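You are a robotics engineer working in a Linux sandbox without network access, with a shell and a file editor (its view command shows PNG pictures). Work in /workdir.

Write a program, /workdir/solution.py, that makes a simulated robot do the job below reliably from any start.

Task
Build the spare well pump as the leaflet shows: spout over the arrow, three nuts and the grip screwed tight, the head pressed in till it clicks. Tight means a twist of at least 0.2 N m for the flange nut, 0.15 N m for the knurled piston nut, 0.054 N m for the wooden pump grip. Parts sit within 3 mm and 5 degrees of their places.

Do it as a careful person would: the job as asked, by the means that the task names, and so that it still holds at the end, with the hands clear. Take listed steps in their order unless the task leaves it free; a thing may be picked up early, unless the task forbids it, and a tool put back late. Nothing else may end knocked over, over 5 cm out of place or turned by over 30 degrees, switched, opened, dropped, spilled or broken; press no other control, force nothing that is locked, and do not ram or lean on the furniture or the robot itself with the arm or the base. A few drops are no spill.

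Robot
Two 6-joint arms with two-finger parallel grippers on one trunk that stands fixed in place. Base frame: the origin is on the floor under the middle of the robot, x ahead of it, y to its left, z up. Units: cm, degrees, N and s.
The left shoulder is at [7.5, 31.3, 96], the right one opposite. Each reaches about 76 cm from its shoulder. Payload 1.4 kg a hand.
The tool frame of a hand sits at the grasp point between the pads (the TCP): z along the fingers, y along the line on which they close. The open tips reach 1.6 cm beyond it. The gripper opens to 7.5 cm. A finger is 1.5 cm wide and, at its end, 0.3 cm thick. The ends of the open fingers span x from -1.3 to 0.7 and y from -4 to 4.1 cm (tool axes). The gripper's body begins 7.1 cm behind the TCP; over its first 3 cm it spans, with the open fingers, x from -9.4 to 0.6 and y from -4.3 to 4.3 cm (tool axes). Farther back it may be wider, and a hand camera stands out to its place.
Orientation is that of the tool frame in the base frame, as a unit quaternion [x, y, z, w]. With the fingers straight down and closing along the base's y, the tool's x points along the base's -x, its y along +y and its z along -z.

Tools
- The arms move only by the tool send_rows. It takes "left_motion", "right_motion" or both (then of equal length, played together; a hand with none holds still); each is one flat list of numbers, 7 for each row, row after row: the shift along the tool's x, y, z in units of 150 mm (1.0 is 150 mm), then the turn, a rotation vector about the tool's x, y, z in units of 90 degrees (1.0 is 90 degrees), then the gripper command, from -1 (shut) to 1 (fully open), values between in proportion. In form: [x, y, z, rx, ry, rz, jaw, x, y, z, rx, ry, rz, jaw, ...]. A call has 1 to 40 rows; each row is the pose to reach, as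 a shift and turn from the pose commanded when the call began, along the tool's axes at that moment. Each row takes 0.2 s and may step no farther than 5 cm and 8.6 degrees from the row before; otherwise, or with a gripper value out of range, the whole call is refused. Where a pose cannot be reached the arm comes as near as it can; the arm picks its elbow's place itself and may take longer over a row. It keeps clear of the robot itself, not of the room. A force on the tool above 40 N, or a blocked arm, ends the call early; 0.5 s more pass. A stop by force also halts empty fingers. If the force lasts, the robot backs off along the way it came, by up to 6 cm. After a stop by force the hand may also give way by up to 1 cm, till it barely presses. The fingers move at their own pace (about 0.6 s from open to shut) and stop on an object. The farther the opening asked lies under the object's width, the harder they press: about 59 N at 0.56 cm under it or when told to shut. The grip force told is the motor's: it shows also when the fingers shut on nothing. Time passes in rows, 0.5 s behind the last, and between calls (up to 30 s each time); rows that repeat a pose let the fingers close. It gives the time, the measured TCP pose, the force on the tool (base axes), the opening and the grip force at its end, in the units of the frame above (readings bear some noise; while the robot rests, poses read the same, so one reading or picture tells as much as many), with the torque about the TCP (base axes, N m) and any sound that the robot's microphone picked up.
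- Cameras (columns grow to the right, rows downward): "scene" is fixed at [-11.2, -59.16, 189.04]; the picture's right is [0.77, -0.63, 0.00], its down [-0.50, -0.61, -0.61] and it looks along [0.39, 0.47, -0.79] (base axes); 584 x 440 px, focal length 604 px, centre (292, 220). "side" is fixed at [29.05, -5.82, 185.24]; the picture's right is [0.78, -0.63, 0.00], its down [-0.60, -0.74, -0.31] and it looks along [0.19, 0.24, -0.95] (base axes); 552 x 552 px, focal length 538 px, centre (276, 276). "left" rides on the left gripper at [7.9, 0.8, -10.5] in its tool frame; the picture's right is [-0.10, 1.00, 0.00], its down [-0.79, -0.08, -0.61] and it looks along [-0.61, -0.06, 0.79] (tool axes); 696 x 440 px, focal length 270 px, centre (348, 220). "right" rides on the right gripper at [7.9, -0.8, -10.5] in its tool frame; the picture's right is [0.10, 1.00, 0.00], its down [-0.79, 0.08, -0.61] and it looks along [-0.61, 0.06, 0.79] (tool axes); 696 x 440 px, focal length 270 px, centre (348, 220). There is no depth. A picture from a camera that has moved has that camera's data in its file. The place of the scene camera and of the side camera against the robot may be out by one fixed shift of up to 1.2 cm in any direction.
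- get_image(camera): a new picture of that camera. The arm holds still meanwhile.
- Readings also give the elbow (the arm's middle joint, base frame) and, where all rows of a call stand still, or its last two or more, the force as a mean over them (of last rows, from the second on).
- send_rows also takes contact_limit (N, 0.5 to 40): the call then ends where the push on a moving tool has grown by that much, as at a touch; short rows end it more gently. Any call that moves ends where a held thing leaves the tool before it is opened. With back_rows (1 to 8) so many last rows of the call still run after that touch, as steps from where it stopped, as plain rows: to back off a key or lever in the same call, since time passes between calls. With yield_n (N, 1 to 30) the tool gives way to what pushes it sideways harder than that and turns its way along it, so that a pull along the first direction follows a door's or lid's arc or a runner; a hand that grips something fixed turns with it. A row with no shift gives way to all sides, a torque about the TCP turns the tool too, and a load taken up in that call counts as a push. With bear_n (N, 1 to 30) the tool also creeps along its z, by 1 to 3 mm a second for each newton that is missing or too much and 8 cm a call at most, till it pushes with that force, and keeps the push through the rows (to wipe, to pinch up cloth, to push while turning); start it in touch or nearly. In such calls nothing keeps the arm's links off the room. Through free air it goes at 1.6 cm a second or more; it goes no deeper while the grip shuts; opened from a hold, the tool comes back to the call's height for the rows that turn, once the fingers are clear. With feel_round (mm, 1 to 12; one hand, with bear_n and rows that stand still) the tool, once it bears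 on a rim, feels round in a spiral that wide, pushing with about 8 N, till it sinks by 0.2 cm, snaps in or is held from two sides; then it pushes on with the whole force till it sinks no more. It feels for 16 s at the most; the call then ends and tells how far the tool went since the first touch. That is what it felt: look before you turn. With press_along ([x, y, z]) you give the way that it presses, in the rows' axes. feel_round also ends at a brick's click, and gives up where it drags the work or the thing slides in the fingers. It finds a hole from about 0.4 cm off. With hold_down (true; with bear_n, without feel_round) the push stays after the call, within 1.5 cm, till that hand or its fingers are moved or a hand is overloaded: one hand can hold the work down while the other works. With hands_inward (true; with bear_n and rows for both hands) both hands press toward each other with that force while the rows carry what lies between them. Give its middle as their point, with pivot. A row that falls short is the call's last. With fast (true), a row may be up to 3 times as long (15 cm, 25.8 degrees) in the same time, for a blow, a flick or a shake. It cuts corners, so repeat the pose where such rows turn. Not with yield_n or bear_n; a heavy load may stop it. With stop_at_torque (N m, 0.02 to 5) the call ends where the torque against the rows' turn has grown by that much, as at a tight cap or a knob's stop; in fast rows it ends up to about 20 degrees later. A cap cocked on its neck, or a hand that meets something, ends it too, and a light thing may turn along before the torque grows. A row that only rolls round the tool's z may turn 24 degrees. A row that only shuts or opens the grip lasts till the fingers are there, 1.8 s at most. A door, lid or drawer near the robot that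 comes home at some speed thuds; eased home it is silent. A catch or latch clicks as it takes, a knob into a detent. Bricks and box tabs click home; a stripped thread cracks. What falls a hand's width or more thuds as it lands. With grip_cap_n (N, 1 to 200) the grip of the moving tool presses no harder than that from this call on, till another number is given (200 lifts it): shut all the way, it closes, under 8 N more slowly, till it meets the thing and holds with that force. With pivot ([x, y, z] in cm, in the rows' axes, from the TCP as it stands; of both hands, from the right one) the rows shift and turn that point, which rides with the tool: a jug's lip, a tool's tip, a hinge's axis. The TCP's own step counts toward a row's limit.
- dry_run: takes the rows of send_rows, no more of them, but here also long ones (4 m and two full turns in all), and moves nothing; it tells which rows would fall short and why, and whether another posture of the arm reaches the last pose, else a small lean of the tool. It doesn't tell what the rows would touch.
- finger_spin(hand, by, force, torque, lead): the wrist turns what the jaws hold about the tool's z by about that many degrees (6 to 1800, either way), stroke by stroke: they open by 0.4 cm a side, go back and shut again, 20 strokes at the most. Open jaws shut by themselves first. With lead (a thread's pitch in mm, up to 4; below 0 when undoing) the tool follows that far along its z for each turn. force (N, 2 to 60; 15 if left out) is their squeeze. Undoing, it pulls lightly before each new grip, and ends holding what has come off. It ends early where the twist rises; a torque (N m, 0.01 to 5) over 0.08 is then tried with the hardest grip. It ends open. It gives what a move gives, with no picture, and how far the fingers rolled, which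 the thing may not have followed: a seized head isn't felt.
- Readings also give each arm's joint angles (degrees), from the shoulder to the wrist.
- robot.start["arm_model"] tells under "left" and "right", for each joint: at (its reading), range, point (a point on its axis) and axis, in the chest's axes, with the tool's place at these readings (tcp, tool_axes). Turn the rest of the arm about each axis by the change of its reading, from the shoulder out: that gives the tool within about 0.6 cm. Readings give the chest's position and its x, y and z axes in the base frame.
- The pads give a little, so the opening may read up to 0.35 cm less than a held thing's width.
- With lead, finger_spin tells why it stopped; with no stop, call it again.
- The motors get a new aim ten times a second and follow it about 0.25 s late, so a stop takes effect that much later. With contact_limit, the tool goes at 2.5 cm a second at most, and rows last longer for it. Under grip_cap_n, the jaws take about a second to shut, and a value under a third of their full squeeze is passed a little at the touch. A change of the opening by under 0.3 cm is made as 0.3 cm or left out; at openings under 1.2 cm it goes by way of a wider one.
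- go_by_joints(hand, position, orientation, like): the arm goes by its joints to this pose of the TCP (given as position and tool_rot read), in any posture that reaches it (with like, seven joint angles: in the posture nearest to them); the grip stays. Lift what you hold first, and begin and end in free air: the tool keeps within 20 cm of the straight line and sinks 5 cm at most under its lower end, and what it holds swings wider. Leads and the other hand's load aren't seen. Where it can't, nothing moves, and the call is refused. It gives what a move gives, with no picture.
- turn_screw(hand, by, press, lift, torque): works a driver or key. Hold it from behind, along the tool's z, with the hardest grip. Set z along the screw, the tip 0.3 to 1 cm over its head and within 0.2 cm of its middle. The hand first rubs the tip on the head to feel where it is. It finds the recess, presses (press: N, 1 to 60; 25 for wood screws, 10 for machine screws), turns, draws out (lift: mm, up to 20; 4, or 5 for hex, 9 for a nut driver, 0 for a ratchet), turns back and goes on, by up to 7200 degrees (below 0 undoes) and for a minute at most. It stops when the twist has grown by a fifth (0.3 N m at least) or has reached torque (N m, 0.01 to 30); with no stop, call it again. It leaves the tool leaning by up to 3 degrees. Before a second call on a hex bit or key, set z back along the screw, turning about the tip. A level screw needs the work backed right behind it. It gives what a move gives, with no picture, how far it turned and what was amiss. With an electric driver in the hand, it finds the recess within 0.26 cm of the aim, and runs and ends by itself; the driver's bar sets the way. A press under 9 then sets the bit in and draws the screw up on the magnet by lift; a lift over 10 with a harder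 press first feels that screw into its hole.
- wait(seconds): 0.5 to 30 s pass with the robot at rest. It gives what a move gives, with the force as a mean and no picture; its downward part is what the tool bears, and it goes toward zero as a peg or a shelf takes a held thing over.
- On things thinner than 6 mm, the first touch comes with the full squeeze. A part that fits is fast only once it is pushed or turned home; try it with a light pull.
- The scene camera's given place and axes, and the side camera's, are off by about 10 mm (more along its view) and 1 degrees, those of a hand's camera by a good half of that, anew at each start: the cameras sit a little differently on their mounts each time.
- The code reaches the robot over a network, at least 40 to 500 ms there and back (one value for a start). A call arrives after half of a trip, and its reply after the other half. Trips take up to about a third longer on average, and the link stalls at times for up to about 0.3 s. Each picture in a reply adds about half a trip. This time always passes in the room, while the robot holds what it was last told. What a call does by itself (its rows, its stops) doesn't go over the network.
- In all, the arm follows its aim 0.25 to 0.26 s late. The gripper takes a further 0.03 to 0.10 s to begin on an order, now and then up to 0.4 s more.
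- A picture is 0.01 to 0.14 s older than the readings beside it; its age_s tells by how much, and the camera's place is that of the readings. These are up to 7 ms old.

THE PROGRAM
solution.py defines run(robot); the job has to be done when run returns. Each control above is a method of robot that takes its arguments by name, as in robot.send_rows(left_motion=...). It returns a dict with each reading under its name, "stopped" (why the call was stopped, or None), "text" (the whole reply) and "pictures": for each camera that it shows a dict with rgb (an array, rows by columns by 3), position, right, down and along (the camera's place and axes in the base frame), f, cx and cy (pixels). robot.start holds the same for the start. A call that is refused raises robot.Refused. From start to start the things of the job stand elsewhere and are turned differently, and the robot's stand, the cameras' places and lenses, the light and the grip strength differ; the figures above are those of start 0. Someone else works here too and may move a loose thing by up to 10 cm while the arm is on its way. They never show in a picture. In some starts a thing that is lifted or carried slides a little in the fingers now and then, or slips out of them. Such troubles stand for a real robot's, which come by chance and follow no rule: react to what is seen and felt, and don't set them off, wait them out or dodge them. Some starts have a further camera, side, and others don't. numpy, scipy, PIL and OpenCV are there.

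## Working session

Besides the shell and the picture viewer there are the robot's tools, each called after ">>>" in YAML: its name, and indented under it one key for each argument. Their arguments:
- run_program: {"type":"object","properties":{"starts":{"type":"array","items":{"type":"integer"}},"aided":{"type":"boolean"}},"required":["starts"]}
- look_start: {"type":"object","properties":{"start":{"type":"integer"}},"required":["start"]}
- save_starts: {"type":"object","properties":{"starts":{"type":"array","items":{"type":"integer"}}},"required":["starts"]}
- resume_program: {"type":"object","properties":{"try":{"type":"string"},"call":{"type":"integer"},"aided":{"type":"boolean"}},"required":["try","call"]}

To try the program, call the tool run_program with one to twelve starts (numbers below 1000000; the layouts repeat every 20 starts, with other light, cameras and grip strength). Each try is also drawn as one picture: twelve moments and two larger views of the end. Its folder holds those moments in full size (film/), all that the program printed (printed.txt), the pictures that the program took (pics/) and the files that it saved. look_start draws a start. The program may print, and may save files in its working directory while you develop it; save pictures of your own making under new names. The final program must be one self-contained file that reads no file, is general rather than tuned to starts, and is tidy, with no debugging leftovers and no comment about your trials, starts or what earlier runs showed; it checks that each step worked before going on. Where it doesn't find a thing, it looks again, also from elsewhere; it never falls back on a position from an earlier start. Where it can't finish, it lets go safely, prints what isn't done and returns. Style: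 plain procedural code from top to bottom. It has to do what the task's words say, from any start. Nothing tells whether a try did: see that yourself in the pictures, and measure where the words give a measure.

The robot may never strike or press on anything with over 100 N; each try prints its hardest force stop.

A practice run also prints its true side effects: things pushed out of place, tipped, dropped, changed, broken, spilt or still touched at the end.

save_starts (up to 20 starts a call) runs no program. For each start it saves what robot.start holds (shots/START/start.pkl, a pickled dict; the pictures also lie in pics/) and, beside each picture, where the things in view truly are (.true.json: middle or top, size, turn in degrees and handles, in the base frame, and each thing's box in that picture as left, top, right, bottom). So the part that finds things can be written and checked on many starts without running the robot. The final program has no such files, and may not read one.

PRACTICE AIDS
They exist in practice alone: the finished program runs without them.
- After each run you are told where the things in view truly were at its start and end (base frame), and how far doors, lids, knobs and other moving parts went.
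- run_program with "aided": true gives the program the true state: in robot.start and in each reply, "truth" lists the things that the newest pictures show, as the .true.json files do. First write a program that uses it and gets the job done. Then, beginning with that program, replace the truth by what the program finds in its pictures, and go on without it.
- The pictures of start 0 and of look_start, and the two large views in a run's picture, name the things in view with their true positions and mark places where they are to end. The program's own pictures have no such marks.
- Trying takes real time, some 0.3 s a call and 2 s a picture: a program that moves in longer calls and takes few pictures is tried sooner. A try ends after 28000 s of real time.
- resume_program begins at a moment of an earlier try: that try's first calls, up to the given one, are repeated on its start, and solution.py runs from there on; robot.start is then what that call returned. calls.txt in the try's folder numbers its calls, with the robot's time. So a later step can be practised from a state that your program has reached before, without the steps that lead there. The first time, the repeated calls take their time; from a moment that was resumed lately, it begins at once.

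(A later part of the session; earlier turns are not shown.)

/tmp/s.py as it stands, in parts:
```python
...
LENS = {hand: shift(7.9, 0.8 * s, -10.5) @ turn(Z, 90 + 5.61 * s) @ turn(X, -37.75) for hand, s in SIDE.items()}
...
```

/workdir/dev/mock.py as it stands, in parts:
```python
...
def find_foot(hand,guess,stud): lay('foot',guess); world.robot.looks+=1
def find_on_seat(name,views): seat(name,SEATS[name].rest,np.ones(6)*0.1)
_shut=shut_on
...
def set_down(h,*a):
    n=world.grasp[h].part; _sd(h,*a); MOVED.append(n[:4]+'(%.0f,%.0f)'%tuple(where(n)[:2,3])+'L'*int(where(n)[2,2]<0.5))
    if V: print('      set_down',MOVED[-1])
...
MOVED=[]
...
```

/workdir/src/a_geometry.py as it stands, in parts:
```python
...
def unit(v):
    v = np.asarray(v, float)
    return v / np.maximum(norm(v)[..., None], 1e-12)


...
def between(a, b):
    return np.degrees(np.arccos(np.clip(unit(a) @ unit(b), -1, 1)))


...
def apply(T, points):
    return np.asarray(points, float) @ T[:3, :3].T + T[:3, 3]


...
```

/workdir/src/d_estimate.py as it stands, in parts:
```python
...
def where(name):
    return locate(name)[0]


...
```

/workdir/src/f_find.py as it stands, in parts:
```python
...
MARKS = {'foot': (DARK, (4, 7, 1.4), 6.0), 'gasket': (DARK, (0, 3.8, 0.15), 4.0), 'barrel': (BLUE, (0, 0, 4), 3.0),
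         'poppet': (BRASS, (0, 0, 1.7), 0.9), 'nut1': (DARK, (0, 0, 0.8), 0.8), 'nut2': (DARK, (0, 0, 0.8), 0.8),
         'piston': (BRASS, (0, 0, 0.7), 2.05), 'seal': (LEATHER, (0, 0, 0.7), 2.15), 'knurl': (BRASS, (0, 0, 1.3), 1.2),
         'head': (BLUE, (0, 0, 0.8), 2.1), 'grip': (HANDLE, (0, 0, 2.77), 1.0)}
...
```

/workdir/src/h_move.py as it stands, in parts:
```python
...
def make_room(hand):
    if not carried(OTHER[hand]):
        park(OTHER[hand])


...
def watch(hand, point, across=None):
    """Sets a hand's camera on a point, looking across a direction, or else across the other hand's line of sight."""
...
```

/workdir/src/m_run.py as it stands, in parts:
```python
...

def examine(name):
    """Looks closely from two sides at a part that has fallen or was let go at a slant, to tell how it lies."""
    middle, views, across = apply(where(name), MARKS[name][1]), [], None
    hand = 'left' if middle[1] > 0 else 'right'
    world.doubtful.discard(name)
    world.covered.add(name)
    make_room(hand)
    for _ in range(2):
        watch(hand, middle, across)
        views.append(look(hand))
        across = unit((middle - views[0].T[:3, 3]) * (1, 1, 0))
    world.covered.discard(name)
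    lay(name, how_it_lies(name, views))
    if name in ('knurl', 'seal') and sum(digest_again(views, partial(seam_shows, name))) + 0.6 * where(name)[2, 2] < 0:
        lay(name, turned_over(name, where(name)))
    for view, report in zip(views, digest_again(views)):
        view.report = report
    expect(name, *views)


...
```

```bash
cd /workdir; cat src/f_find.py; cat src/g_plan.py
```

```text
# ---------------------------------------------------------------- finding things by their colours

# Against the board's colour, in logarithms: mean and spread of red/green, blue/green and green; correlation; weight.
PALETTE = ((WOOD, 0.00, 0.00, -0.05, 0.029, 0.038, 0.30, -0.26, 4.0),
           (TABLE, 0.12, -0.06, -0.49, 0.038, 0.054, 0.30, -0.48, 3.0),
           (DARK, 0.01, 0.08, -1.30, 0.070, 0.096, 0.45, -0.63, 0.4),
           (DARK, -0.12, 0.23, -1.00, 0.037, 0.039, 0.48, -0.29, 0.85),
           (BLUE, -0.24, 0.46, -0.92, 0.106, 0.114, 0.45, -0.85, 0.12),
           (BLUE, -0.54, 0.68, -0.85, 0.160, 0.090, 0.45, -0.85, 0.84),
           (BRASS, 0.22, -0.88, -0.79, 0.084, 0.431, 0.40, -0.77, 0.49),
           (BRASS, 0.13, -0.70, -0.49, 0.049, 0.182, 0.40, -0.57, 0.35),
           (BRASS, -0.02, -0.27, 0.09, 0.071, 0.277, 0.30, -0.69, 0.12),
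           (LEATHER, 0.31, -0.17, -1.12, 0.101, 0.109, 0.42, -0.61, 1.0),
           (HANDLE, 0.26, -0.23, -0.73, 0.060, 0.111, 0.35, -0.71, 1.0),
           (STEEL, -0.09, 0.18, 0.10, 0.040, 0.050, 0.20, -0.40, 1.0))
# For each part: its main colour, a point deep inside that colour, and the radius of its base.
MARKS = {'foot': (DARK, (4, 7, 1.4), 6.0), 'gasket': (DARK, (0, 3.8, 0.15), 4.0), 'barrel': (BLUE, (0, 0, 4), 3.0),
         'poppet': (BRASS, (0, 0, 1.7), 0.9), 'nut1': (DARK, (0, 0, 0.8), 0.8), 'nut2': (DARK, (0, 0, 0.8), 0.8),
         'piston': (BRASS, (0, 0, 0.7), 2.05), 'seal': (LEATHER, (0, 0, 0.7), 2.15), 'knurl': (BRASS, (0, 0, 1.3), 1.2),
         'head': (BLUE, (0, 0, 0.8), 2.1), 'grip': (HANDLE, (0, 0, 2.77), 1.0)}
# The tilts at which a part may come to rest when it has fallen.
TOPPLED = {'gasket': (0,), 'poppet': (68, 125), 'nut1': (45, 90, 180), 'nut2': (45, 90, 180), 'piston': (96,),
           'seal': (90, 180), 'knurl': (90, 180), 'head': (90, 148, 180), 'grip': (86,)}


def grid(xs, ys, z):
    return level(np.stack(np.meshgrid(xs, ys, indexing='ij'), -1).reshape(-1, 2), z)


def paint(view):
    """Gives each pixel its chances of being of each colour, with the board's wood as the reference.

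    Where the light is so bright that red is at its limit, the true red may be any higher.
    """
    if 'board' in world.frames:
        points, rank = apply(where('board'), grid(np.arange(-14, 15), np.arange(-40, 41), 0)), 65
    else:
        points, rank = grid(np.arange(32, 70), np.arange(-30, 45), BOARD_TOP), 75
    points = points[in_picture(view, points)]
    points = points[~hidden(view.T[:3, 3], points, view.hands + obstacles())]
    logs, glaring = np.log(view.rgb + 0.02), view.rgb[..., 0] > 0.96
    logs = np.stack([logs[..., 0] - logs[..., 1], logs[..., 2] - logs[..., 1], logs[..., 1]], -1)
    if len(points) > 40:
        pixels = sample(logs, project(view, points)[0])
        tones = logs[pixels]
        light = np.percentile(tones[:, 2], rank)
        order = np.argsort(np.abs(tones[:, 2] - light) + 0.4 * glaring[pixels])
        wood = np.float32([*np.median(tones[order[:len(tones) // 20 + 20], :2], 0), light])
        if view.hand not in world.wood or norm((wood - world.wood[view.hand])[:2]) < 0.08:
            world.wood[view.hand] = wood
    logs -= world.wood.get(view.hand, np.float32((0.15, -0.3, -0.3)))
    view.colours = np.zeros(logs.shape[:2] + (9,), np.float32)
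    view.colours[..., STEEL] = 0.02
    for colour, *mean, red, blue, green, link, weight in PALETTE:
        r, b, g = np.moveaxis((logs - np.float32(mean)) / np.float32((red, blue, green)), -1, 0)
        r = np.where(glaring, np.maximum(r, 0), r)
        away = ((r * r - 2 * link * r * b + b * b) / (1 - link ** 2) + g * g).clip(max=60)
        view.colours[..., colour] += np.exp(-0.5 * away) * (weight / (15.75 * red * blue * green * (1 - link ** 2) ** 0.5))
    view.colours /= view.colours.sum(-1, keepdims=True)
    view.colours[..., GREY] = view.colours[..., DARK] + view.colours[..., STEEL]


def uncovered(view, bodies):
    """A picture that is 0 where the bodies are and 1 elsewhere."""
    free = np.ones(view.rgb.shape[:2], np.uint8)
    for body, T in bodies:
        for solid in body.solids:
            pixels, depth = project(view, apply(T, solid.corners))
            if depth.max() > 2 and solid.colour not in (WOOD, STEEL):
                cv2.fillConvexPoly(free, cv2.convexHull(np.rint(pixels).astype(np.int32)), 0)
    free = cv2.erode(free, np.ones((3, 3)))
    free[[0, -1]] = free[:, [0, -1]] = 0
    return free.astype(np.float32)


def find_board(views):
    xs, ys = np.arange(15.0, 95), np.arange(-70.0, 85)
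    plan, best = np.zeros((len(xs), len(ys)), np.float32), (300 * len(views), None)
    for view in views:
        pixels = sample(view.rgb, project(view, grid(xs, ys, BOARD_TOP))[0])
        plan += ((2 * view.colours[..., WOOD] - 1) * uncovered(view, view.hands))[pixels].reshape(plan.shape)
    for angle in range(-24, 25, 4):
        cells = apply(turn(Z, -angle), grid(np.arange(-25, 26), np.arange(-46, 47), 0))
        pattern = ((np.abs(cells[:, 0]) < 16) & (np.abs(cells[:, 1]) < 42)).reshape(51, 93).astype(np.float32)
        _, score, _, (j, i) = cv2.minMaxLoc(cv2.matchTemplate(plan, pattern, cv2.TM_CCORR))
        if score > best[0]:
            best = (score, shift(xs[i + 25], ys[j + 46], BOARD_TOP) @ turn(Z, angle))
    if best[1] is None:
        raise Trouble('the board is not to be seen')
    set_frame('board', None, best[1], (3, 3, 0.01, 0.02, 0.02, 3))


def inside_board(points):
    """How far points lie inside the board's edge, seen from above."""
    local = apply(inverse(where('board')), points)
    return np.minimum(16 - np.abs(local[..., 0]), 42 - np.abs(local[..., 1]))


def ground(points):
    return np.where(inside_board(points) > 0, BOARD_TOP, TABLE_TOP) if 'board' in world.frames else BOARD_TOP


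def grounded(name, T):
    """A pose of a part, raised so far that its lowest point is at the height 0."""
    return shift(z=-min(apply(T, solid.corners)[:, 2].min() for solid in SHAPES[name].solids)) @ T


def rests(name, step):
    """The ways a part may lie on a level top at the height 0, with headings at every step."""
    tilts = [np.eye(4)]
    if name in world.frames or name in ('piston', 'knurl'):
        tilts += [turn(Y, tilt) for tilt in TOPPLED.get(name, ())] + [turn(X, 28)] * (name == 'grip')
    tilts = [grounded(name, T) for T in tilts]
    if name == 'gasket':
        tilts[0] = shift(z=0.8)
    ways = [turn(Z, heading) @ T for T in tilts for heading in range(0, 360, 6 if name == 'piston' else step)
            if heading == 0 or abs(T[2, 2]) < 0.99 or name in ('foot', 'gasket', 'barrel', 'grip')]
    if name == 'seal':
        ways += [turn(Z, bearing(where('board')[:3, 0]) + heading) @ shift(z=1) @ turn(Y, 28) for heading in range(0, 360, 90)]
    return ways


def stable(name, way, spots):
    """Tells at which spots a part can rest in this way: the seal leans outward over the board's edge, and only there."""
    inside = inside_board(spots)
    if name != 'seal' or abs(way[2, 2]) < 0.5:
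        return np.ones(len(spots), bool)
    if abs(way[2, 2]) > 0.99:
        return (inside > 0) | (inside < -1.9)
    return (inside < 0) & (inside > -2.4) & (inside_board(spots + way[:3, 2]) < inside - 0.3)


def match(body, T, moves, masked_views, slack):
    """For each move of a shape, how well its colours begin at its outline, give or take some slack."""
    total, count = np.zeros(len(moves)), np.full(len(moves), 4.0)
    for view, mask in masked_views:
        index, outline = facing_edges(view, body, T)
        index = index[outline & (body.colour[index] != STEEL)]
        edge, eye = trace(view, body, T, index[::len(index) // 70 + 1]), view.T[:3, 3]
        outward = unit(edge.rows[:, :3]) * (slack + 1.6 * edge.depth / view.f)[:, None]
        outer = ~hidden(eye, eye + 2 * (edge.points + outward - eye), [(body, T)])
        inside, outside = (sample(mask, project(view, (edge.points + side * outward)[outer] + moves[:, None])[0])
                           for side in (-1, 1))
        seen, colours = mask[inside] * mask[outside], (edge.colour[outer],)
        total += ((view.colours[inside + colours] - view.colours[outside + colours]) * seen).sum(1)
        count += seen.sum(1)
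    return total / count


def find_lens(hand, views):
    """Finds roughly how a camera sits on its mount, from where its own fingers show."""
    axes = LENS[hand][:3, :3]
    moves = np.vstack([grid(*[np.arange(-1.8, 1.8, 0.12)] * 2, depth) for depth in np.arange(-2.4, 2.5, 0.4)])
    scores = -0.01 * ((moves / (0.5, 0.5, 0.8)) ** 2).sum(1)
    for view in views:
        for side, finger in FINGERS.items():
            scores += match(finger, view.tool @ shift(y=side * view.gap[hand] / 2), moves @ (view.tool[:3, :3] @ axes).T,
                            [(view, uncovered(view, []))], 0.03)
    rows = (where(hand)[:3, :3] @ axes).T @ point_rows(hand, where(hand)[:3, 3], hand + ' lens')
    learn(rows, moves[scores.argmax()], (0.07, 0.07, 0.3))


def on_wood(spot, radius, masked_views):
    """The share of a ring round a spot that shows the board or the table."""
    ring = spot + circle(radius, 0)
    ring[:, 2] = ground(ring)
    wooden, count = 0.5, 1.0
    for view, mask in masked_views:
        pixels = sample(mask, project(view, ring)[0])
        wooden += view.colours[pixels][:, [WOOD, TABLE]].sum(1) @ mask[pixels]
        count += mask[pixels].sum()
    return wooden / count


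def detour(name, T):
    """What it counts against a find that it is far from where the part was last seen, or far off the board."""
    if name not in world.seen:
        return 0.0
    return 0.004 * norm((T - world.seen[name])[:2, 3]) - 0.005 * min(inside_board(T[:3, 3]), 0)


def scan(name, views, masks, near=None):
    """Likely poses of a part on the board or the table, or near a point, as (score, pose), by the match of its outline."""
    colour, core, base = MARKS[name]
    spacing = 0.8 if base >= 3 else 0.35
    spots = apply(where('board'), grid(np.arange(-22, 24, spacing), np.arange(-60, 60, spacing), 0))
    spots = spots[inside_board(spots) > (-2 if base >= 3 else -20)]
    spots = spots[distance(spots, [(LEAFLET, where('board') @ shift(x=1))]) > 0]
    if near is not None:
        spots = spots[norm((spots - near)[:, :2]) < 5 + base]
    found, heights = [], {}
    for way in rests(name, 15 if name in LARGE_PARTS else 24):
        heights.setdefault(round(apply(way, core)[2], 1), []).append(shift(*-apply(way, core)) @ way)
    for height, ways in heights.items():
        spots[:, 2] = ground(spots) + height
        body = DISC if name == 'piston' and ways[0][2, 2] > 0.5 else SHAPES[name]
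        pixels = [sample(view.rgb, project(view, spots)[0]) for view in views]
        seen = np.array([mask[p] for mask, p in zip(masks, pixels)])
        votes = sum(view.colours[p + (colour,)] * s for view, p, s in zip(views, pixels, seen)) / (seen.sum(0) + 0.3)
        left = np.nonzero(votes > 0.4)[0]
        for _ in range(20):
            if not len(left):
                break
            near = norm(spots[left] - spots[left[votes[left].argmax()]]) < 3 + base
            group, left = left[near], left[~near]
            middle = spots[group].mean(0)
            order = np.argsort([norm(view.T[:3, 3] - middle) / (s[group].mean() + 0.01) for view, s in zip(views, seen)])
            best = [(views[i], masks[i]) for i in order[:3]]
            if len(group) * spacing ** 2 < 0.15 * base ** 2 or base < 3 and on_wood(middle, base + 1.5, best) < 0.3:
                continue
            for way in ways:
                scores = match(body, shift(*middle) @ way, spots[group] - middle, best, 0.5 * spacing - 0.1)
                scores -= ~stable(name, way, spots[group])
                found.append((scores.max(), shift(*spots[group[scores.argmax()]]) @ way, body, best))
    found.sort(key=lambda entry: detour(name, entry[1]) - entry[0])
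    moves, finer = spacing * grid(np.linspace(-1, 1, 7), np.linspace(-1, 1, 7), 0), []
    for _, T, body, best in found[:16 if name in world.frames else 8]:
        for angle in np.arange(-6, 7, 1.5) if norm(apply(T, body.at - core)[:, :2] - T[:2, 3]).max() > 4 else (0,):
            turned = turn(Z, angle, apply(T, core)) @ T
            scores = match(body, turned, moves, best, 0.08) - ~stable(name, T, apply(T, core) + moves)
            finer.append((scores.max(), shift(*moves[scores.argmax()]) @ turned))
    return finer


def lay(name, T):
    """Enters a part that was found lying at about this pose."""
    tilt = 0.2 if T[2, 2] > 0.99 else 5 if name == 'seal' else 3
    set_frame(name, None, T, np.zeros(6))
    loosen(name, (0.4, 0.4, 0.3 if name == 'gasket' else 0.03 + 0.03 * tilt, tilt, tilt, 6), shift(*apply(T, MARKS[name][1])))


def masks_for(names, views):
    away = names + [rider for name in names for rider in carried(name)]
    parts = [(SHAPES[name], where(name)) for name in world.frames if name in SHAPES and name not in away]
    return [uncovered(view, parts + view.hands) for view in views]


def search(names, views):
    """Finds those of the named parts that the views show, the likeliest one first, and tells which they are.

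    A place where a part has just failed to fit counts for less.
    """
    masks = masks_for(names, views)
    entries = [(score - detour(name, T) - 0.15 * (name in world.frames and norm((T - where(name))[:3, 3]) < 1), name, T)
               for name in names for score, T in scan(name, views, masks) if score > 0.35]
    found = {}
    for _, name, T in sorted(entries, key=lambda entry: -entry[0]):
        if name not in found and distance(apply(T, [MARKS[name][1]]), found.values())[0] > 0.5:
            lay(name, T)
            found[name] = SHAPES[name], T
    return list(found)


# ---------------------------------------------------------------- keeping clear

LEAFLET = shape([loft(level(rectangle(16.5, 45, -23, 23), -1.2), level(rectangle(31, 45, -23, 23), 27), WOOD)], 50.0)
TRUNK = shape([slab(rectangle(-20, 17.8, -45, 45), 50, 88, DARK), tube(10, 88, 140, DARK, x=-8)]
              + [tube(8, 88, 100, DARK, *shoulder(hand)[:2]) for hand in HANDS], 50.0)
# Balls that cover the gripper's body, its wrist and its camera: x, y, z and radius.
BALLS = np.array([(x, y, -8.2, 2.2) for x in (-7.4, -4.3, -1.2) for y in (-2.3, 2.3)]
                 + [(-4.4, 0, -12, 3.2), (-4.4, 0, -16.6, 3.6), (-8.5, 0, -16.6, 4.2), (0.5, 0, -11, 1.0),
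                    (3, 0, -11, 0.8), (5.5, 0, -11, 0.8), (8.5, 0.8, -11.2, 1.6)])
# The radius of a forearm, and the further room that the robot keeps between it and the other arm.
FOREARM, ELBOW_ROOM = 4.5, 3.0


def hand_balls(hand, poses, gap):
    """Middles and radii of balls that cover a hand and its forearm, for many poses."""
    points = [apply(shift(y=side * gap / 2), FINGERS[side].at[::3]) for side in (1, -1)]
    points += [[(x, side * (gap / 2 + 2.4), z) for x in (-9.3, -6, -2.5, 0.9) for z in (-6, -9)] for side in (1, -1)]
    points = np.vstack(points)
    radii = np.r_[0.7 * np.clip(-(points[:, 2] + 1) / 5, 0, 1), BALLS[:, 3], np.full(5, FOREARM)]
    points = np.vstack([points, BALLS[:, :3] * (1, SIDE[hand], 1)])
    middles = points @ poses[:, :3, :3].transpose(0, 2, 1) + poses[:, None, :3, 3]
    return np.concatenate([middles, forearm(hand, poses)], 1), radii


def carried(holder):
    """The parts that ride with a hand or with another part."""
    held = [name for name in PARTS if name in world.frames and world.frames[name].parent == holder]
    return held + [rider for name in held for rider in carried(name)]


def obstacles(skip=()):
    bodies = [(SHAPES[name], where(name)) for name in PARTS if name in world.frames and name not in skip]
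    return bodies + ([(LEAFLET, where('board'))] if 'board' in world.frames else [])


def clearance(hand, poses, gap, bodies, load=(), other=None):
    """For each pose, how far a hand and its load are from the top, the bodies, the other hand and the end of reach."""
    poses = np.array(poses)
    readings = poses @ (inverse(where(hand)) @ shift(*world.errors[hand][18:]) @ world.read[hand])
    readings[:, :3, 3] -= world.errors[hand][18:]
    result = joints(hand, readings)[1] / 2 - 1
    reached = result > -1
    if reached.any():
        poses = poses[reached]
        middles, radii = hand_balls(hand, poses, gap)
        if len(load):
            middles = np.concatenate([middles, load @ poses[:, :3, :3].transpose(0, 2, 1) + poses[:, None, :3, 3]], 1)
            radii = np.r_[radii, np.zeros(len(load))]
        points = middles.reshape(-1, 3)
        free = distance(points, bodies + [(TRUNK, np.eye(4))], 8.5) - np.tile(0.7 * (radii == BALLS[-1, 3]), len(poses))
        free = np.minimum(free, points[:, 2] - ground(points) + 0.3)
        if other is not None:
            apart = distance_to_hand(points, OTHER[hand], other) - np.tile(ELBOW_ROOM * (radii == FOREARM), len(poses))
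            free = np.minimum(free, apart)
        result[reached] = np.minimum(result[reached], (free.reshape(len(poses), -1) - radii).min(1))
    return result


def distance_to_hand(points, hand, T):
    middles, radii = hand_balls(hand, T[None], world.gap[hand])
    result = distance(points, hand_bodies(T, world.gap[hand]), 12.0)
    for middle, radius in zip(middles[0][radii > 0.75], radii[radii > 0.75]):
        result = np.minimum(result, norm(points - middle) - radius - ELBOW_ROOM * (radius == FOREARM))
    return result


def load_points(hand):
    points = [apply(inverse(where(hand)) @ where(name), SHAPES[name].at[::5]) for name in carried(hand)]
    return np.vstack(points) if points else ()


def natural(hand, T, offset, share):
    """A pose moved from T toward the shoulder, aside and up, and turned by some share toward the arm's own direction."""
    out = unit((T[:3, 3] - shoulder(hand)) * (1, 1, 0))
    point = T[:3, 3] + offset @ np.array([-out, np.cross(Z, out), Z])
    pitch = between(T[:3, 2], -Z)
    easy = aim(point, bearing(out), pitch if carried(hand) else max(pitch, 45))
    T = shift(*point - T[:3, 3]) @ T
    return T @ pose(share * step_of(inverse(T) @ easy))


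def find_way(hand, goal, gap):
    """The shortest of many ways by which a hand gets to a goal untouched, with its load over the table, or None."""
    start, bodies, load, other = where(hand), obstacles(carried(hand)), load_points(hand), where(OTHER[hand])
    ends = clearance(hand, [start, goal], gap, bodies, load, other) - 0.25
    chance, ways, top = np.random.default_rng(1), [[start, goal]], max(start[2, 3], goal[2, 3])
    for i in range(600):
        size, vias = 3 + i / 24, []
        for T in (start, goal):
            offset = size * chance.uniform((-0.5, -0.6, 0), (1, 0.6, 1)) * (1, i % 3 == 0, 1)
            vias.append(natural(hand, T, offset + (top - T[2, 3]) * chance.integers(2) * Z, max(chance.uniform(-0.5, 1), 0)))
        ways.append([start] + (vias, vias[:1], vias[1:], vias)[i % 4] + [goal])
    if len(load):
        rim = min(inside_board(start[:3, 3]), inside_board(goal[:3, 3]), 0) - 0.1
        ways = [way for way in ways if min(inside_board(T[:3, 3]) for T in way) > rim]
    ways.sort(key=lambda way: sum(norm(b[:3, 3] - a[:3, 3]) for a, b in zip(way, way[1:])))
    for berth in (2.0, 0.6):
        for way in ways:
            poses = [start] + [T for a, b in zip(way, way[1:]) for T in glide(a, b, 1.5, 6.0)]
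            gone = np.r_[0, np.cumsum(norm(np.diff([T[:3, 3] for T in poses], axis=0)))]
            need = np.minimum(berth, np.minimum(ends[0] + 0.15 * gone, ends[1] + 0.15 * (gone[-1] - gone)))
            if all((clearance(hand, poses[k::4], gap, bodies, load, other) >= need[k::4]).all()
                   for k in (2, 0, 1, 3) if k < len(poses)):
                return way[1:]
    return None
```

```bash
cd /workdir; cat src/h_move.py; cat dev/mall.sh; cat dev/off.py
```

```text
# ---------------------------------------------------------------- moving and looking

TRIM_LIMIT = np.array([1.5, 1.5, 1.5, 4, 4, 4])
# Degrees by which each joint trails its command per N m.
GIVE = np.degrees(1 / np.array([360, 360, 360, 13.5, 13.5, 13.5]))
WEIGHTS = {'barrel': 4.0, 'piston': 2.1, 'knurl': 0.7, 'head': 0.7, 'poppet': 0.6}
# A thing counts as lost once it has been missed in this many pictures in a row.
MISSES = 3


def note(reply):
    world.reply = reply
    world.clicked |= 'snap' in reply['text'] or 'click' in reply['text']
    for hand in HANDS:
        note_pose(hand, read_pose(reply, hand))
        world.gap[hand] = reply[hand + '_finger_gap']


def send(legs, **options):
    """Plays rows of (commanded pose, opening) for one hand or both, and tells whether all of them ran."""
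    motion = {}
    for hand, rows in legs.items():
        back = inverse(world.sent[hand])
        motion[hand + '_motion'] = [float(value) for T, gap in rows
                                    for value in (*step_of(back @ T) / (15, 15, 15, 90, 90, 90), 2 * gap / OPEN - 1)]
    reply = world.robot.send_rows(**motion, **options)
    note(reply)
    done = not reply['stopped'] and 'out of reach' not in reply['text']
    for hand, rows in legs.items():
        world.sent[hand], world.jaw[hand] = rows[-1]
        if not done:
            world.trim[hand] = np.eye(4)
            world.sent[hand] = command(hand, where(hand))
    for hand, grasp in list(world.grasp.items()):
        if world.gap[hand] < grasp.least or not grasp.squeeze and reply[hand + '_grip_force'] < 1:
            release(hand)
            world.misses[grasp.part] = MISSES
            raise Trouble(f'the {grasp.part} has slipped out of the {hand} hand')
    return done


def command(hand, T, point=0 * Z, force=0 * Z):
    """The pose to send so that a hand's soft joints bear its load at T, and put a force on a point."""
    reading, lift = reading_for(hand, T) @ world.trim[hand], sum(WEIGHTS.get(name, 0) for name in carried(hand)) * Z
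    q = joints(hand, reading)[0]
    ideal, axes, _ = chain(hand, q)
    torques = np.degrees(axes.T @ np.r_[force + lift, np.cross(point, force) + np.cross(T[:3, 3], lift)]) / 100
    return chain(hand, q + torques * (GIVE + world.errors[hand][12:18]))[0] @ inverse(ideal) @ reading


def play(hand, poses, gap):
    return all(send({hand: [(T, gap) for T in poses[i:i + 40]]}) for i in range(0, len(poses), 40))


def go(hand, T, gap=None, step=2.0):
    """Moves a hand straight to a pose."""
    return play(hand, glide(world.sent[hand], command(hand, T), step, 8.2), world.jaw[hand] if gap is None else gap)


def miss(hand, T):
    """How far a hand is from a pose, with 8 degrees counted as a centimetre."""
    step = step_of(inverse(where(hand)) @ T)
    return max(norm(step[:3]), norm(step[3:]) / 8)


def settle(hand, T, marks, tolerance, upward=0.4):
    """Moves through free air until the marks, given in the tool's axes, truly are where the pose T puts them."""
    for _ in range(8):
        if not go(hand, T) or norm((apply(T, marks) - apply(where(hand), marks)) * (1, 1, upward)).max() < tolerance:
            break
        step = step_of(inverse(where(hand)) @ T)
        trim = step_of(world.trim[hand]) + step * (0.9 if norm(step[:3]) > 0.3 else 0.4)
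        world.trim[hand] = pose(trim.clip(-TRIM_LIMIT, TRIM_LIMIT))


def push(hand, stations):
    """Takes a hand through stations of (pose, point, force on that point)."""
    poses = [world.sent[hand]]
    for station in stations:
        poses += glide(poses[-1], command(hand, *station), 1.0, 3.0)
    return play(hand, poses[1:] + 3 * poses[-1:], world.jaw[hand])


def set_jaws(hand, gap, rows=1, **options):
    send({hand: [(world.sent[hand], min(gap, OPEN))] * rows}, **options)


def gets_to(hand, goal, gap):
    """Takes a hand through free air to a pose, and tells whether it got there."""
    way = find_way(hand, goal, world.gap[hand] if gap is None else max(gap, world.gap[hand]))
    world.trim[hand] = np.eye(4)
    if way is None or not all(go(hand, T, gap, 4.0) for T in way):
        return False
    lag = step_of(inverse(world.read[hand]) @ world.sent[hand])
    if not carried(hand) and (norm(lag[:3]) > 0.4 or norm(lag[3:]) > 1.2):
        # Rows count from the pose last commanded, which a stop leaves in doubt; a free arm shows it.
        world.sent[hand] = world.read[hand]
        go(hand, goal)
    return True


def travel(hand, goal, gap=None, first=True):
    """Takes a hand to a pose; if need be, the other hand gets out of the way."""
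    for attempt in range(3):
        if gets_to(hand, goal, gap):
            return
        if attempt == 0 and first and not carried(OTHER[hand]):
            park(OTHER[hand], False)
    raise Trouble(f'the {hand} hand finds no free way')


def park(hand, first=True):
    T = aim((27, 38 * SIDE[hand], 101), -10 * SIDE[hand], 20)
    if miss(hand, T) > 3:
        travel(hand, T, None, first)


def park_both():
    for hand in sorted(HANDS, key=lambda hand: -where(hand)[1, 3] * SIDE[hand]):
        park(hand)


def make_room(hand):
    if not carried(OTHER[hand]):
        park(OTHER[hand])


def picture(hand):
    squeezed = [world.gap[holder] + 0.1 for holder, grasp in world.grasp.items() if grasp.part == 'gasket']
    SHAPES['gasket'] = gasket_shape(min(squeezed + [GASKET_WIDTH]) / GASKET_WIDTH)
    view = new_view(hand, world.robot.get_image(camera=hand)['pictures'][hand])
    paint(view)
    return view


def count_misses(report):
    for name, verdict in report.items():
        if name in PARTS and verdict.size > 40 and not verdict.vague:
            world.misses[name] = world.misses[name] + 1 if poor(verdict) else 0
            if verdict.met > 0.85 and verdict.size > 100 and not poor(verdict):
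                world.seen[name] = where(name)


def look(hand):
    view = picture(hand)
    view.report = digest(view)
    count_misses(view.report)
    return view


def look_both(hand):
    return look(OTHER[hand]), look(hand)


def watch(hand, point, across=None):
    """Sets a hand's camera on a point, looking across a direction, or else across the other hand's line of sight."""
    poses = [aim(point, heading, pitch) @ shift(-1.5, 0, -far)
             for heading in range(-120, 121, 10) for pitch in (35, 50, 65, 80) for far in (7, 11, 15, 20)]
    partner, choices = where(OTHER[hand]), []
    bodies = hand_bodies(partner, world.gap[OTHER[hand]]) + obstacles(carried(OTHER[hand]))
    sight = unit((point - apply(partner, LENS[OTHER[hand]][:3, 3])) * (1, 1, 0)) if across is None else across
    for T, room in zip(poses, clearance(hand, poses, OPEN, obstacles(), other=partner)):
        if room > 2:
            eye = apply(T, LENS[hand][:3, 3])
            way = unit(point - eye)
            marks = point - 1.2 * way + np.outer((-0.5, 0, 0.5), np.cross(way, Z)) + 0.3 * Z
            score = (1 - abs(way @ sight) - 0.5 * abs(way[2] + 0.4) - hidden(eye, marks, bodies).mean()
                     - 0.03 * norm(point - eye) + 0.1 * min(room, 5) - 0.002 * miss(hand, T))
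            choices.append((score, T))
    choices.sort(key=lambda entry: -entry[0])
    if not any(miss(hand, T) < 2 or gets_to(hand, T, OPEN) for _, T in choices[:30:6]):
        raise Trouble(f'the {hand} hand finds no place to watch from')
#!/bin/bash
cd /workdir/dev; export OMP_NUM_THREADS=1
(timeout 570 python mock.py 0 1 2 3 4 5 6 7 8 9 $@ > /tmp/m0.txt 2>&1 & timeout 570 python mock.py 10 11 12 13 14 15 16 17 18 19 $@ > /tmp/m1.txt 2>&1; wait); cat /tmp/m0.txt /tmp/m1.txt
import pickle,glob,sys,os,time
def load(*parts):
    return '\n'.join(open(f).read() for p in parts for f in sorted(glob.glob(f'/workdir/src/{p}*.py')))
exec(compile(load('[a-z]'),'sol','exec'))
np.set_printoptions(precision=2, suppress=True, linewidth=180)
TN={'pump foot':'foot','rubber gasket':'gasket','brass poppet':'poppet','pump barrel':'barrel','pump piston':'piston','leather seal':'seal','flange nut':'nut','knurled piston nut':'knurl','pump head':'head','wooden pump grip':'grip','pump board':'board'}
MID={'foot':(-0.7,0,3.2),'gasket':(0,0,.15),'poppet':(0,0,1.62),'barrel':(2.65,0,6.22),'piston':(0,0,8.25),'seal':(0,0,.7),'nut':(0,0,.8),'knurl':(0,0,1.3),'head':(0,0,1.38),'grip':(0,0,1.94),'board':(0,0,0)}
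def truth_poses(L):
    out={}
    for t in L:
        n=TN[t['name']]; T=shift(*t['centre'])@turn(Z,t['yaw']-90)@shift(*-np.array(MID[n]))
        if n=='nut':
            n='nut1' if 'nut1' not in out or norm(out['nut1'][0][:3,3]-T[:3,3])<0.5 else 'nut2'
        out[n]=(T,t.get('tilt',0))
    if 'head' in out and 'gasket' in out and 'board' not in out:
        G=out['gasket'][0]; B=G@shift(-10,29,-0.8); out['board']=(B,0)
    if 'board' in out and out['board'][0][0,0]<0: out['board']=(out['board'][0]@turn(Z,180),0)
    return out
def draw(view,names=None,k=2,gamma=1):
    im=cv2.resize((view.rgb[:,:,::-1]**gamma*255).astype(np.uint8),None,fx=k,fy=k,interpolation=cv2.INTER_CUBIC)
    bodies=scene_bodies({})
    for (body,T),(idx,o) in zip(bodies,visible_edges(view,bodies,bodies)):
        if body is CARRIAGE or not len(idx): continue
        for u in trace(view,body,T,idx).pixels: cv2.circle(im,tuple(((u+0.5)*k-0.5).round().astype(int)),0 if k<3 else 1,(0,255,0),-1)
    return im[::-1,::-1].copy()
def rep(r): return ' '.join(f'{n}:{v.size:.0f}/{v.met:.2f}/{v.tint:.2f}' for n,v in r.items())
def shot(f):
    hand,state,pic=pickle.load(open(f,'rb')); pic['rgb']=cv2.imdecode(pic['rgb'],1); return hand,pickle.loads(state),pic
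def ck(path):
    d=pickle.load(open('/workdir/runs/'+path,'rb')); d.pop('calls'); vars(world).update(d)
def hp(T):
    return f'({T[0,3]:.2f} {T[1,3]:.2f} {T[2,3]:.2f} h{heading_of(T):.1f} p{between(T[:3,2],-Z):.1f} r{np.degrees(np.arcsin(T[2,1])):.1f})'
def pp(T): return f'({T[0,3]:.2f} {T[1,3]:.2f} {T[2,3]:.2f} tilt{between(T[:3,2],Z):.1f}@{bearing(T[:3,2]):.0f} yaw{bearing(T[:3,0]):.1f})'
```

```bash
cd /workdir/dev; python - <<'E'
s=open('mock.py').read()
s=s.replace("def find_on_seat(name,views)","def examine(name):\n    m=apply(where(name),MARKS[name][1]); h='left' if m[1]>0 else 'right'; make_room(h); watch(h,m); watch(h,m,unit((m-apply(where(h),LENS[h][:3,3]))*(1,1,0))); MOVED.append('ex')\ndef find_on_seat(name,views)")
s=s.replace("+'L'*int(where(n)[2,2]<0.5))","+(f'L{between(where(n)[:3,2],Z):.0f}' if where(n)[2,2]<0.98 else ''))")
open('mock.py','w').write(s)
E
time ./mall.sh
```

```text
0 ok pist(58,51) knur(58,31) nut2(48,29) nut1(48,21) Dl Dl Dl sq-0 foot [51.89  4.07] -171 t1018 calls 412 looks 229 cpu 40
1 ok sq-0 foot [52.82  1.99] -180 t864 calls 325 looks 197 cpu 30
2 ok pist(54,-16) knur(44,-11)L90 popp(47,26) seal(54,36) nut2(44,22) nut1(64,-8) Dl Dl sq-0 foot [52.28  4.04] 170 t1031 calls 416 looks 236 cpu 43
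3 ok popp(52,19) nut1(57,-18) nut2(44,-14) Dl nut2(52,-16) Dr sq-0 foot [49.77  0.78] -177 t981 calls 393 looks 222 cpu 40
4 ok pist(57,-21) popp(47,-18) seal(54,16) nut1(44,16) nut2(52,-16) Dr pist(64,-21) Dl sq-0 foot [51.38 -1.  ] 176 t1006 calls 411 looks 232 cpu 39
5 ok pist(52,-18) nut1(50,26) nut2(40,4) popp(42,22) Dl Dl sq2 foot [50.19  3.95] -173 t978 calls 392 looks 224 cpu 38
6 ok pist(58,-15) nut1(46,-13) nut2(38,-5) Dl Dl Dl Dl Dl Dl sq-0 foot [51.44  3.95] 176 t1027 calls 418 looks 230 cpu 37
7 ok pist(64,-14) popp(40,29) nut2(47,34) nut1(40,22) Dl Dl sq-0 foot [49.47  5.97] -176 t978 calls 390 looks 225 cpu 34
8 ok pist(68,-10) seal(43,26) popp(53,-10) nut2(48,33) nut1(53,43) Dl Dl nut2l@25 sq-0 foot [49.87  5.52] 175 t1001 calls 405 looks 229 cpu 25
9 ok knur(33,-0) pist(48,-21) sq-0 foot [51.42  2.29] 179 t897 calls 349 looks 204 cpu 22
10 ok pist(63,-12) nut2(41,30) nut1(38,2) knur(48,-10) Dl Dl sq-0 foot [49.59  5.98] -177 t977 calls 392 looks 225 cpu 37
11 ok nut1(38,7) nut2(41,24) popp(48,29) Dl Dl sq-0 foot [50.47  4.  ] 176 t953 calls 383 looks 218 cpu 37
12 ok seal(34,-1) nut1(34,14) Dl Dr sq-0 foot [50.61 -4.02] -177 t935 calls 368 looks 211 cpu 37
13 ok popp(46,-17) nut1(39,-12) nut2(54,-15) Dl Dl Dl sq-0 foot [50.44  4.  ] 176 t959 calls 388 looks 219 cpu 38
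14 ok pist(60,-18) popp(37,-8) nut2(44,26) Dl Dl Dl sq-0 foot [50.54  3.97] -176 t975 calls 389 looks 222 cpu 37
15 ok knur(50,32)L90 nut1(50,22) nut2(60,34) Dl Dl Dl sq-0 foot [53.77  5.05] -172 t1019 calls 396 looks 227 cpu 36
16 ok pist(64,-18) popp(47,29) seal(40,24) nut2(44,-11) nut1(50,36) Dl Dl Dl Dl Dl Dl sq-0 foot [50.42  3.97] -175 t1093 calls 440 looks 243 cpu 37
17 ok popp(44,-16) nut1(40,-11) nut2(50,-21) Dl Dl Dl sq-0 foot [51.12  3.98] 179 t956 calls 389 looks 219 cpu 36
18 ok popp(40,12) nut2(40,2) nut1(40,-6) Dl Dr sq0 foot [51.37 -2.05] -175 t948 calls 377 looks 217 cpu 23
19 ok popp(38,3) nut2(41,25) nut1(38,18) seal(51,-12) Dl seal(38,-7) Dl pist(63,-25) sq1 foot [50.22  3.95] -174 t1056 calls 428 looks 238 cpu 28
real	5m48.127s
user	11m26.878s
sys	0m0.343s
```

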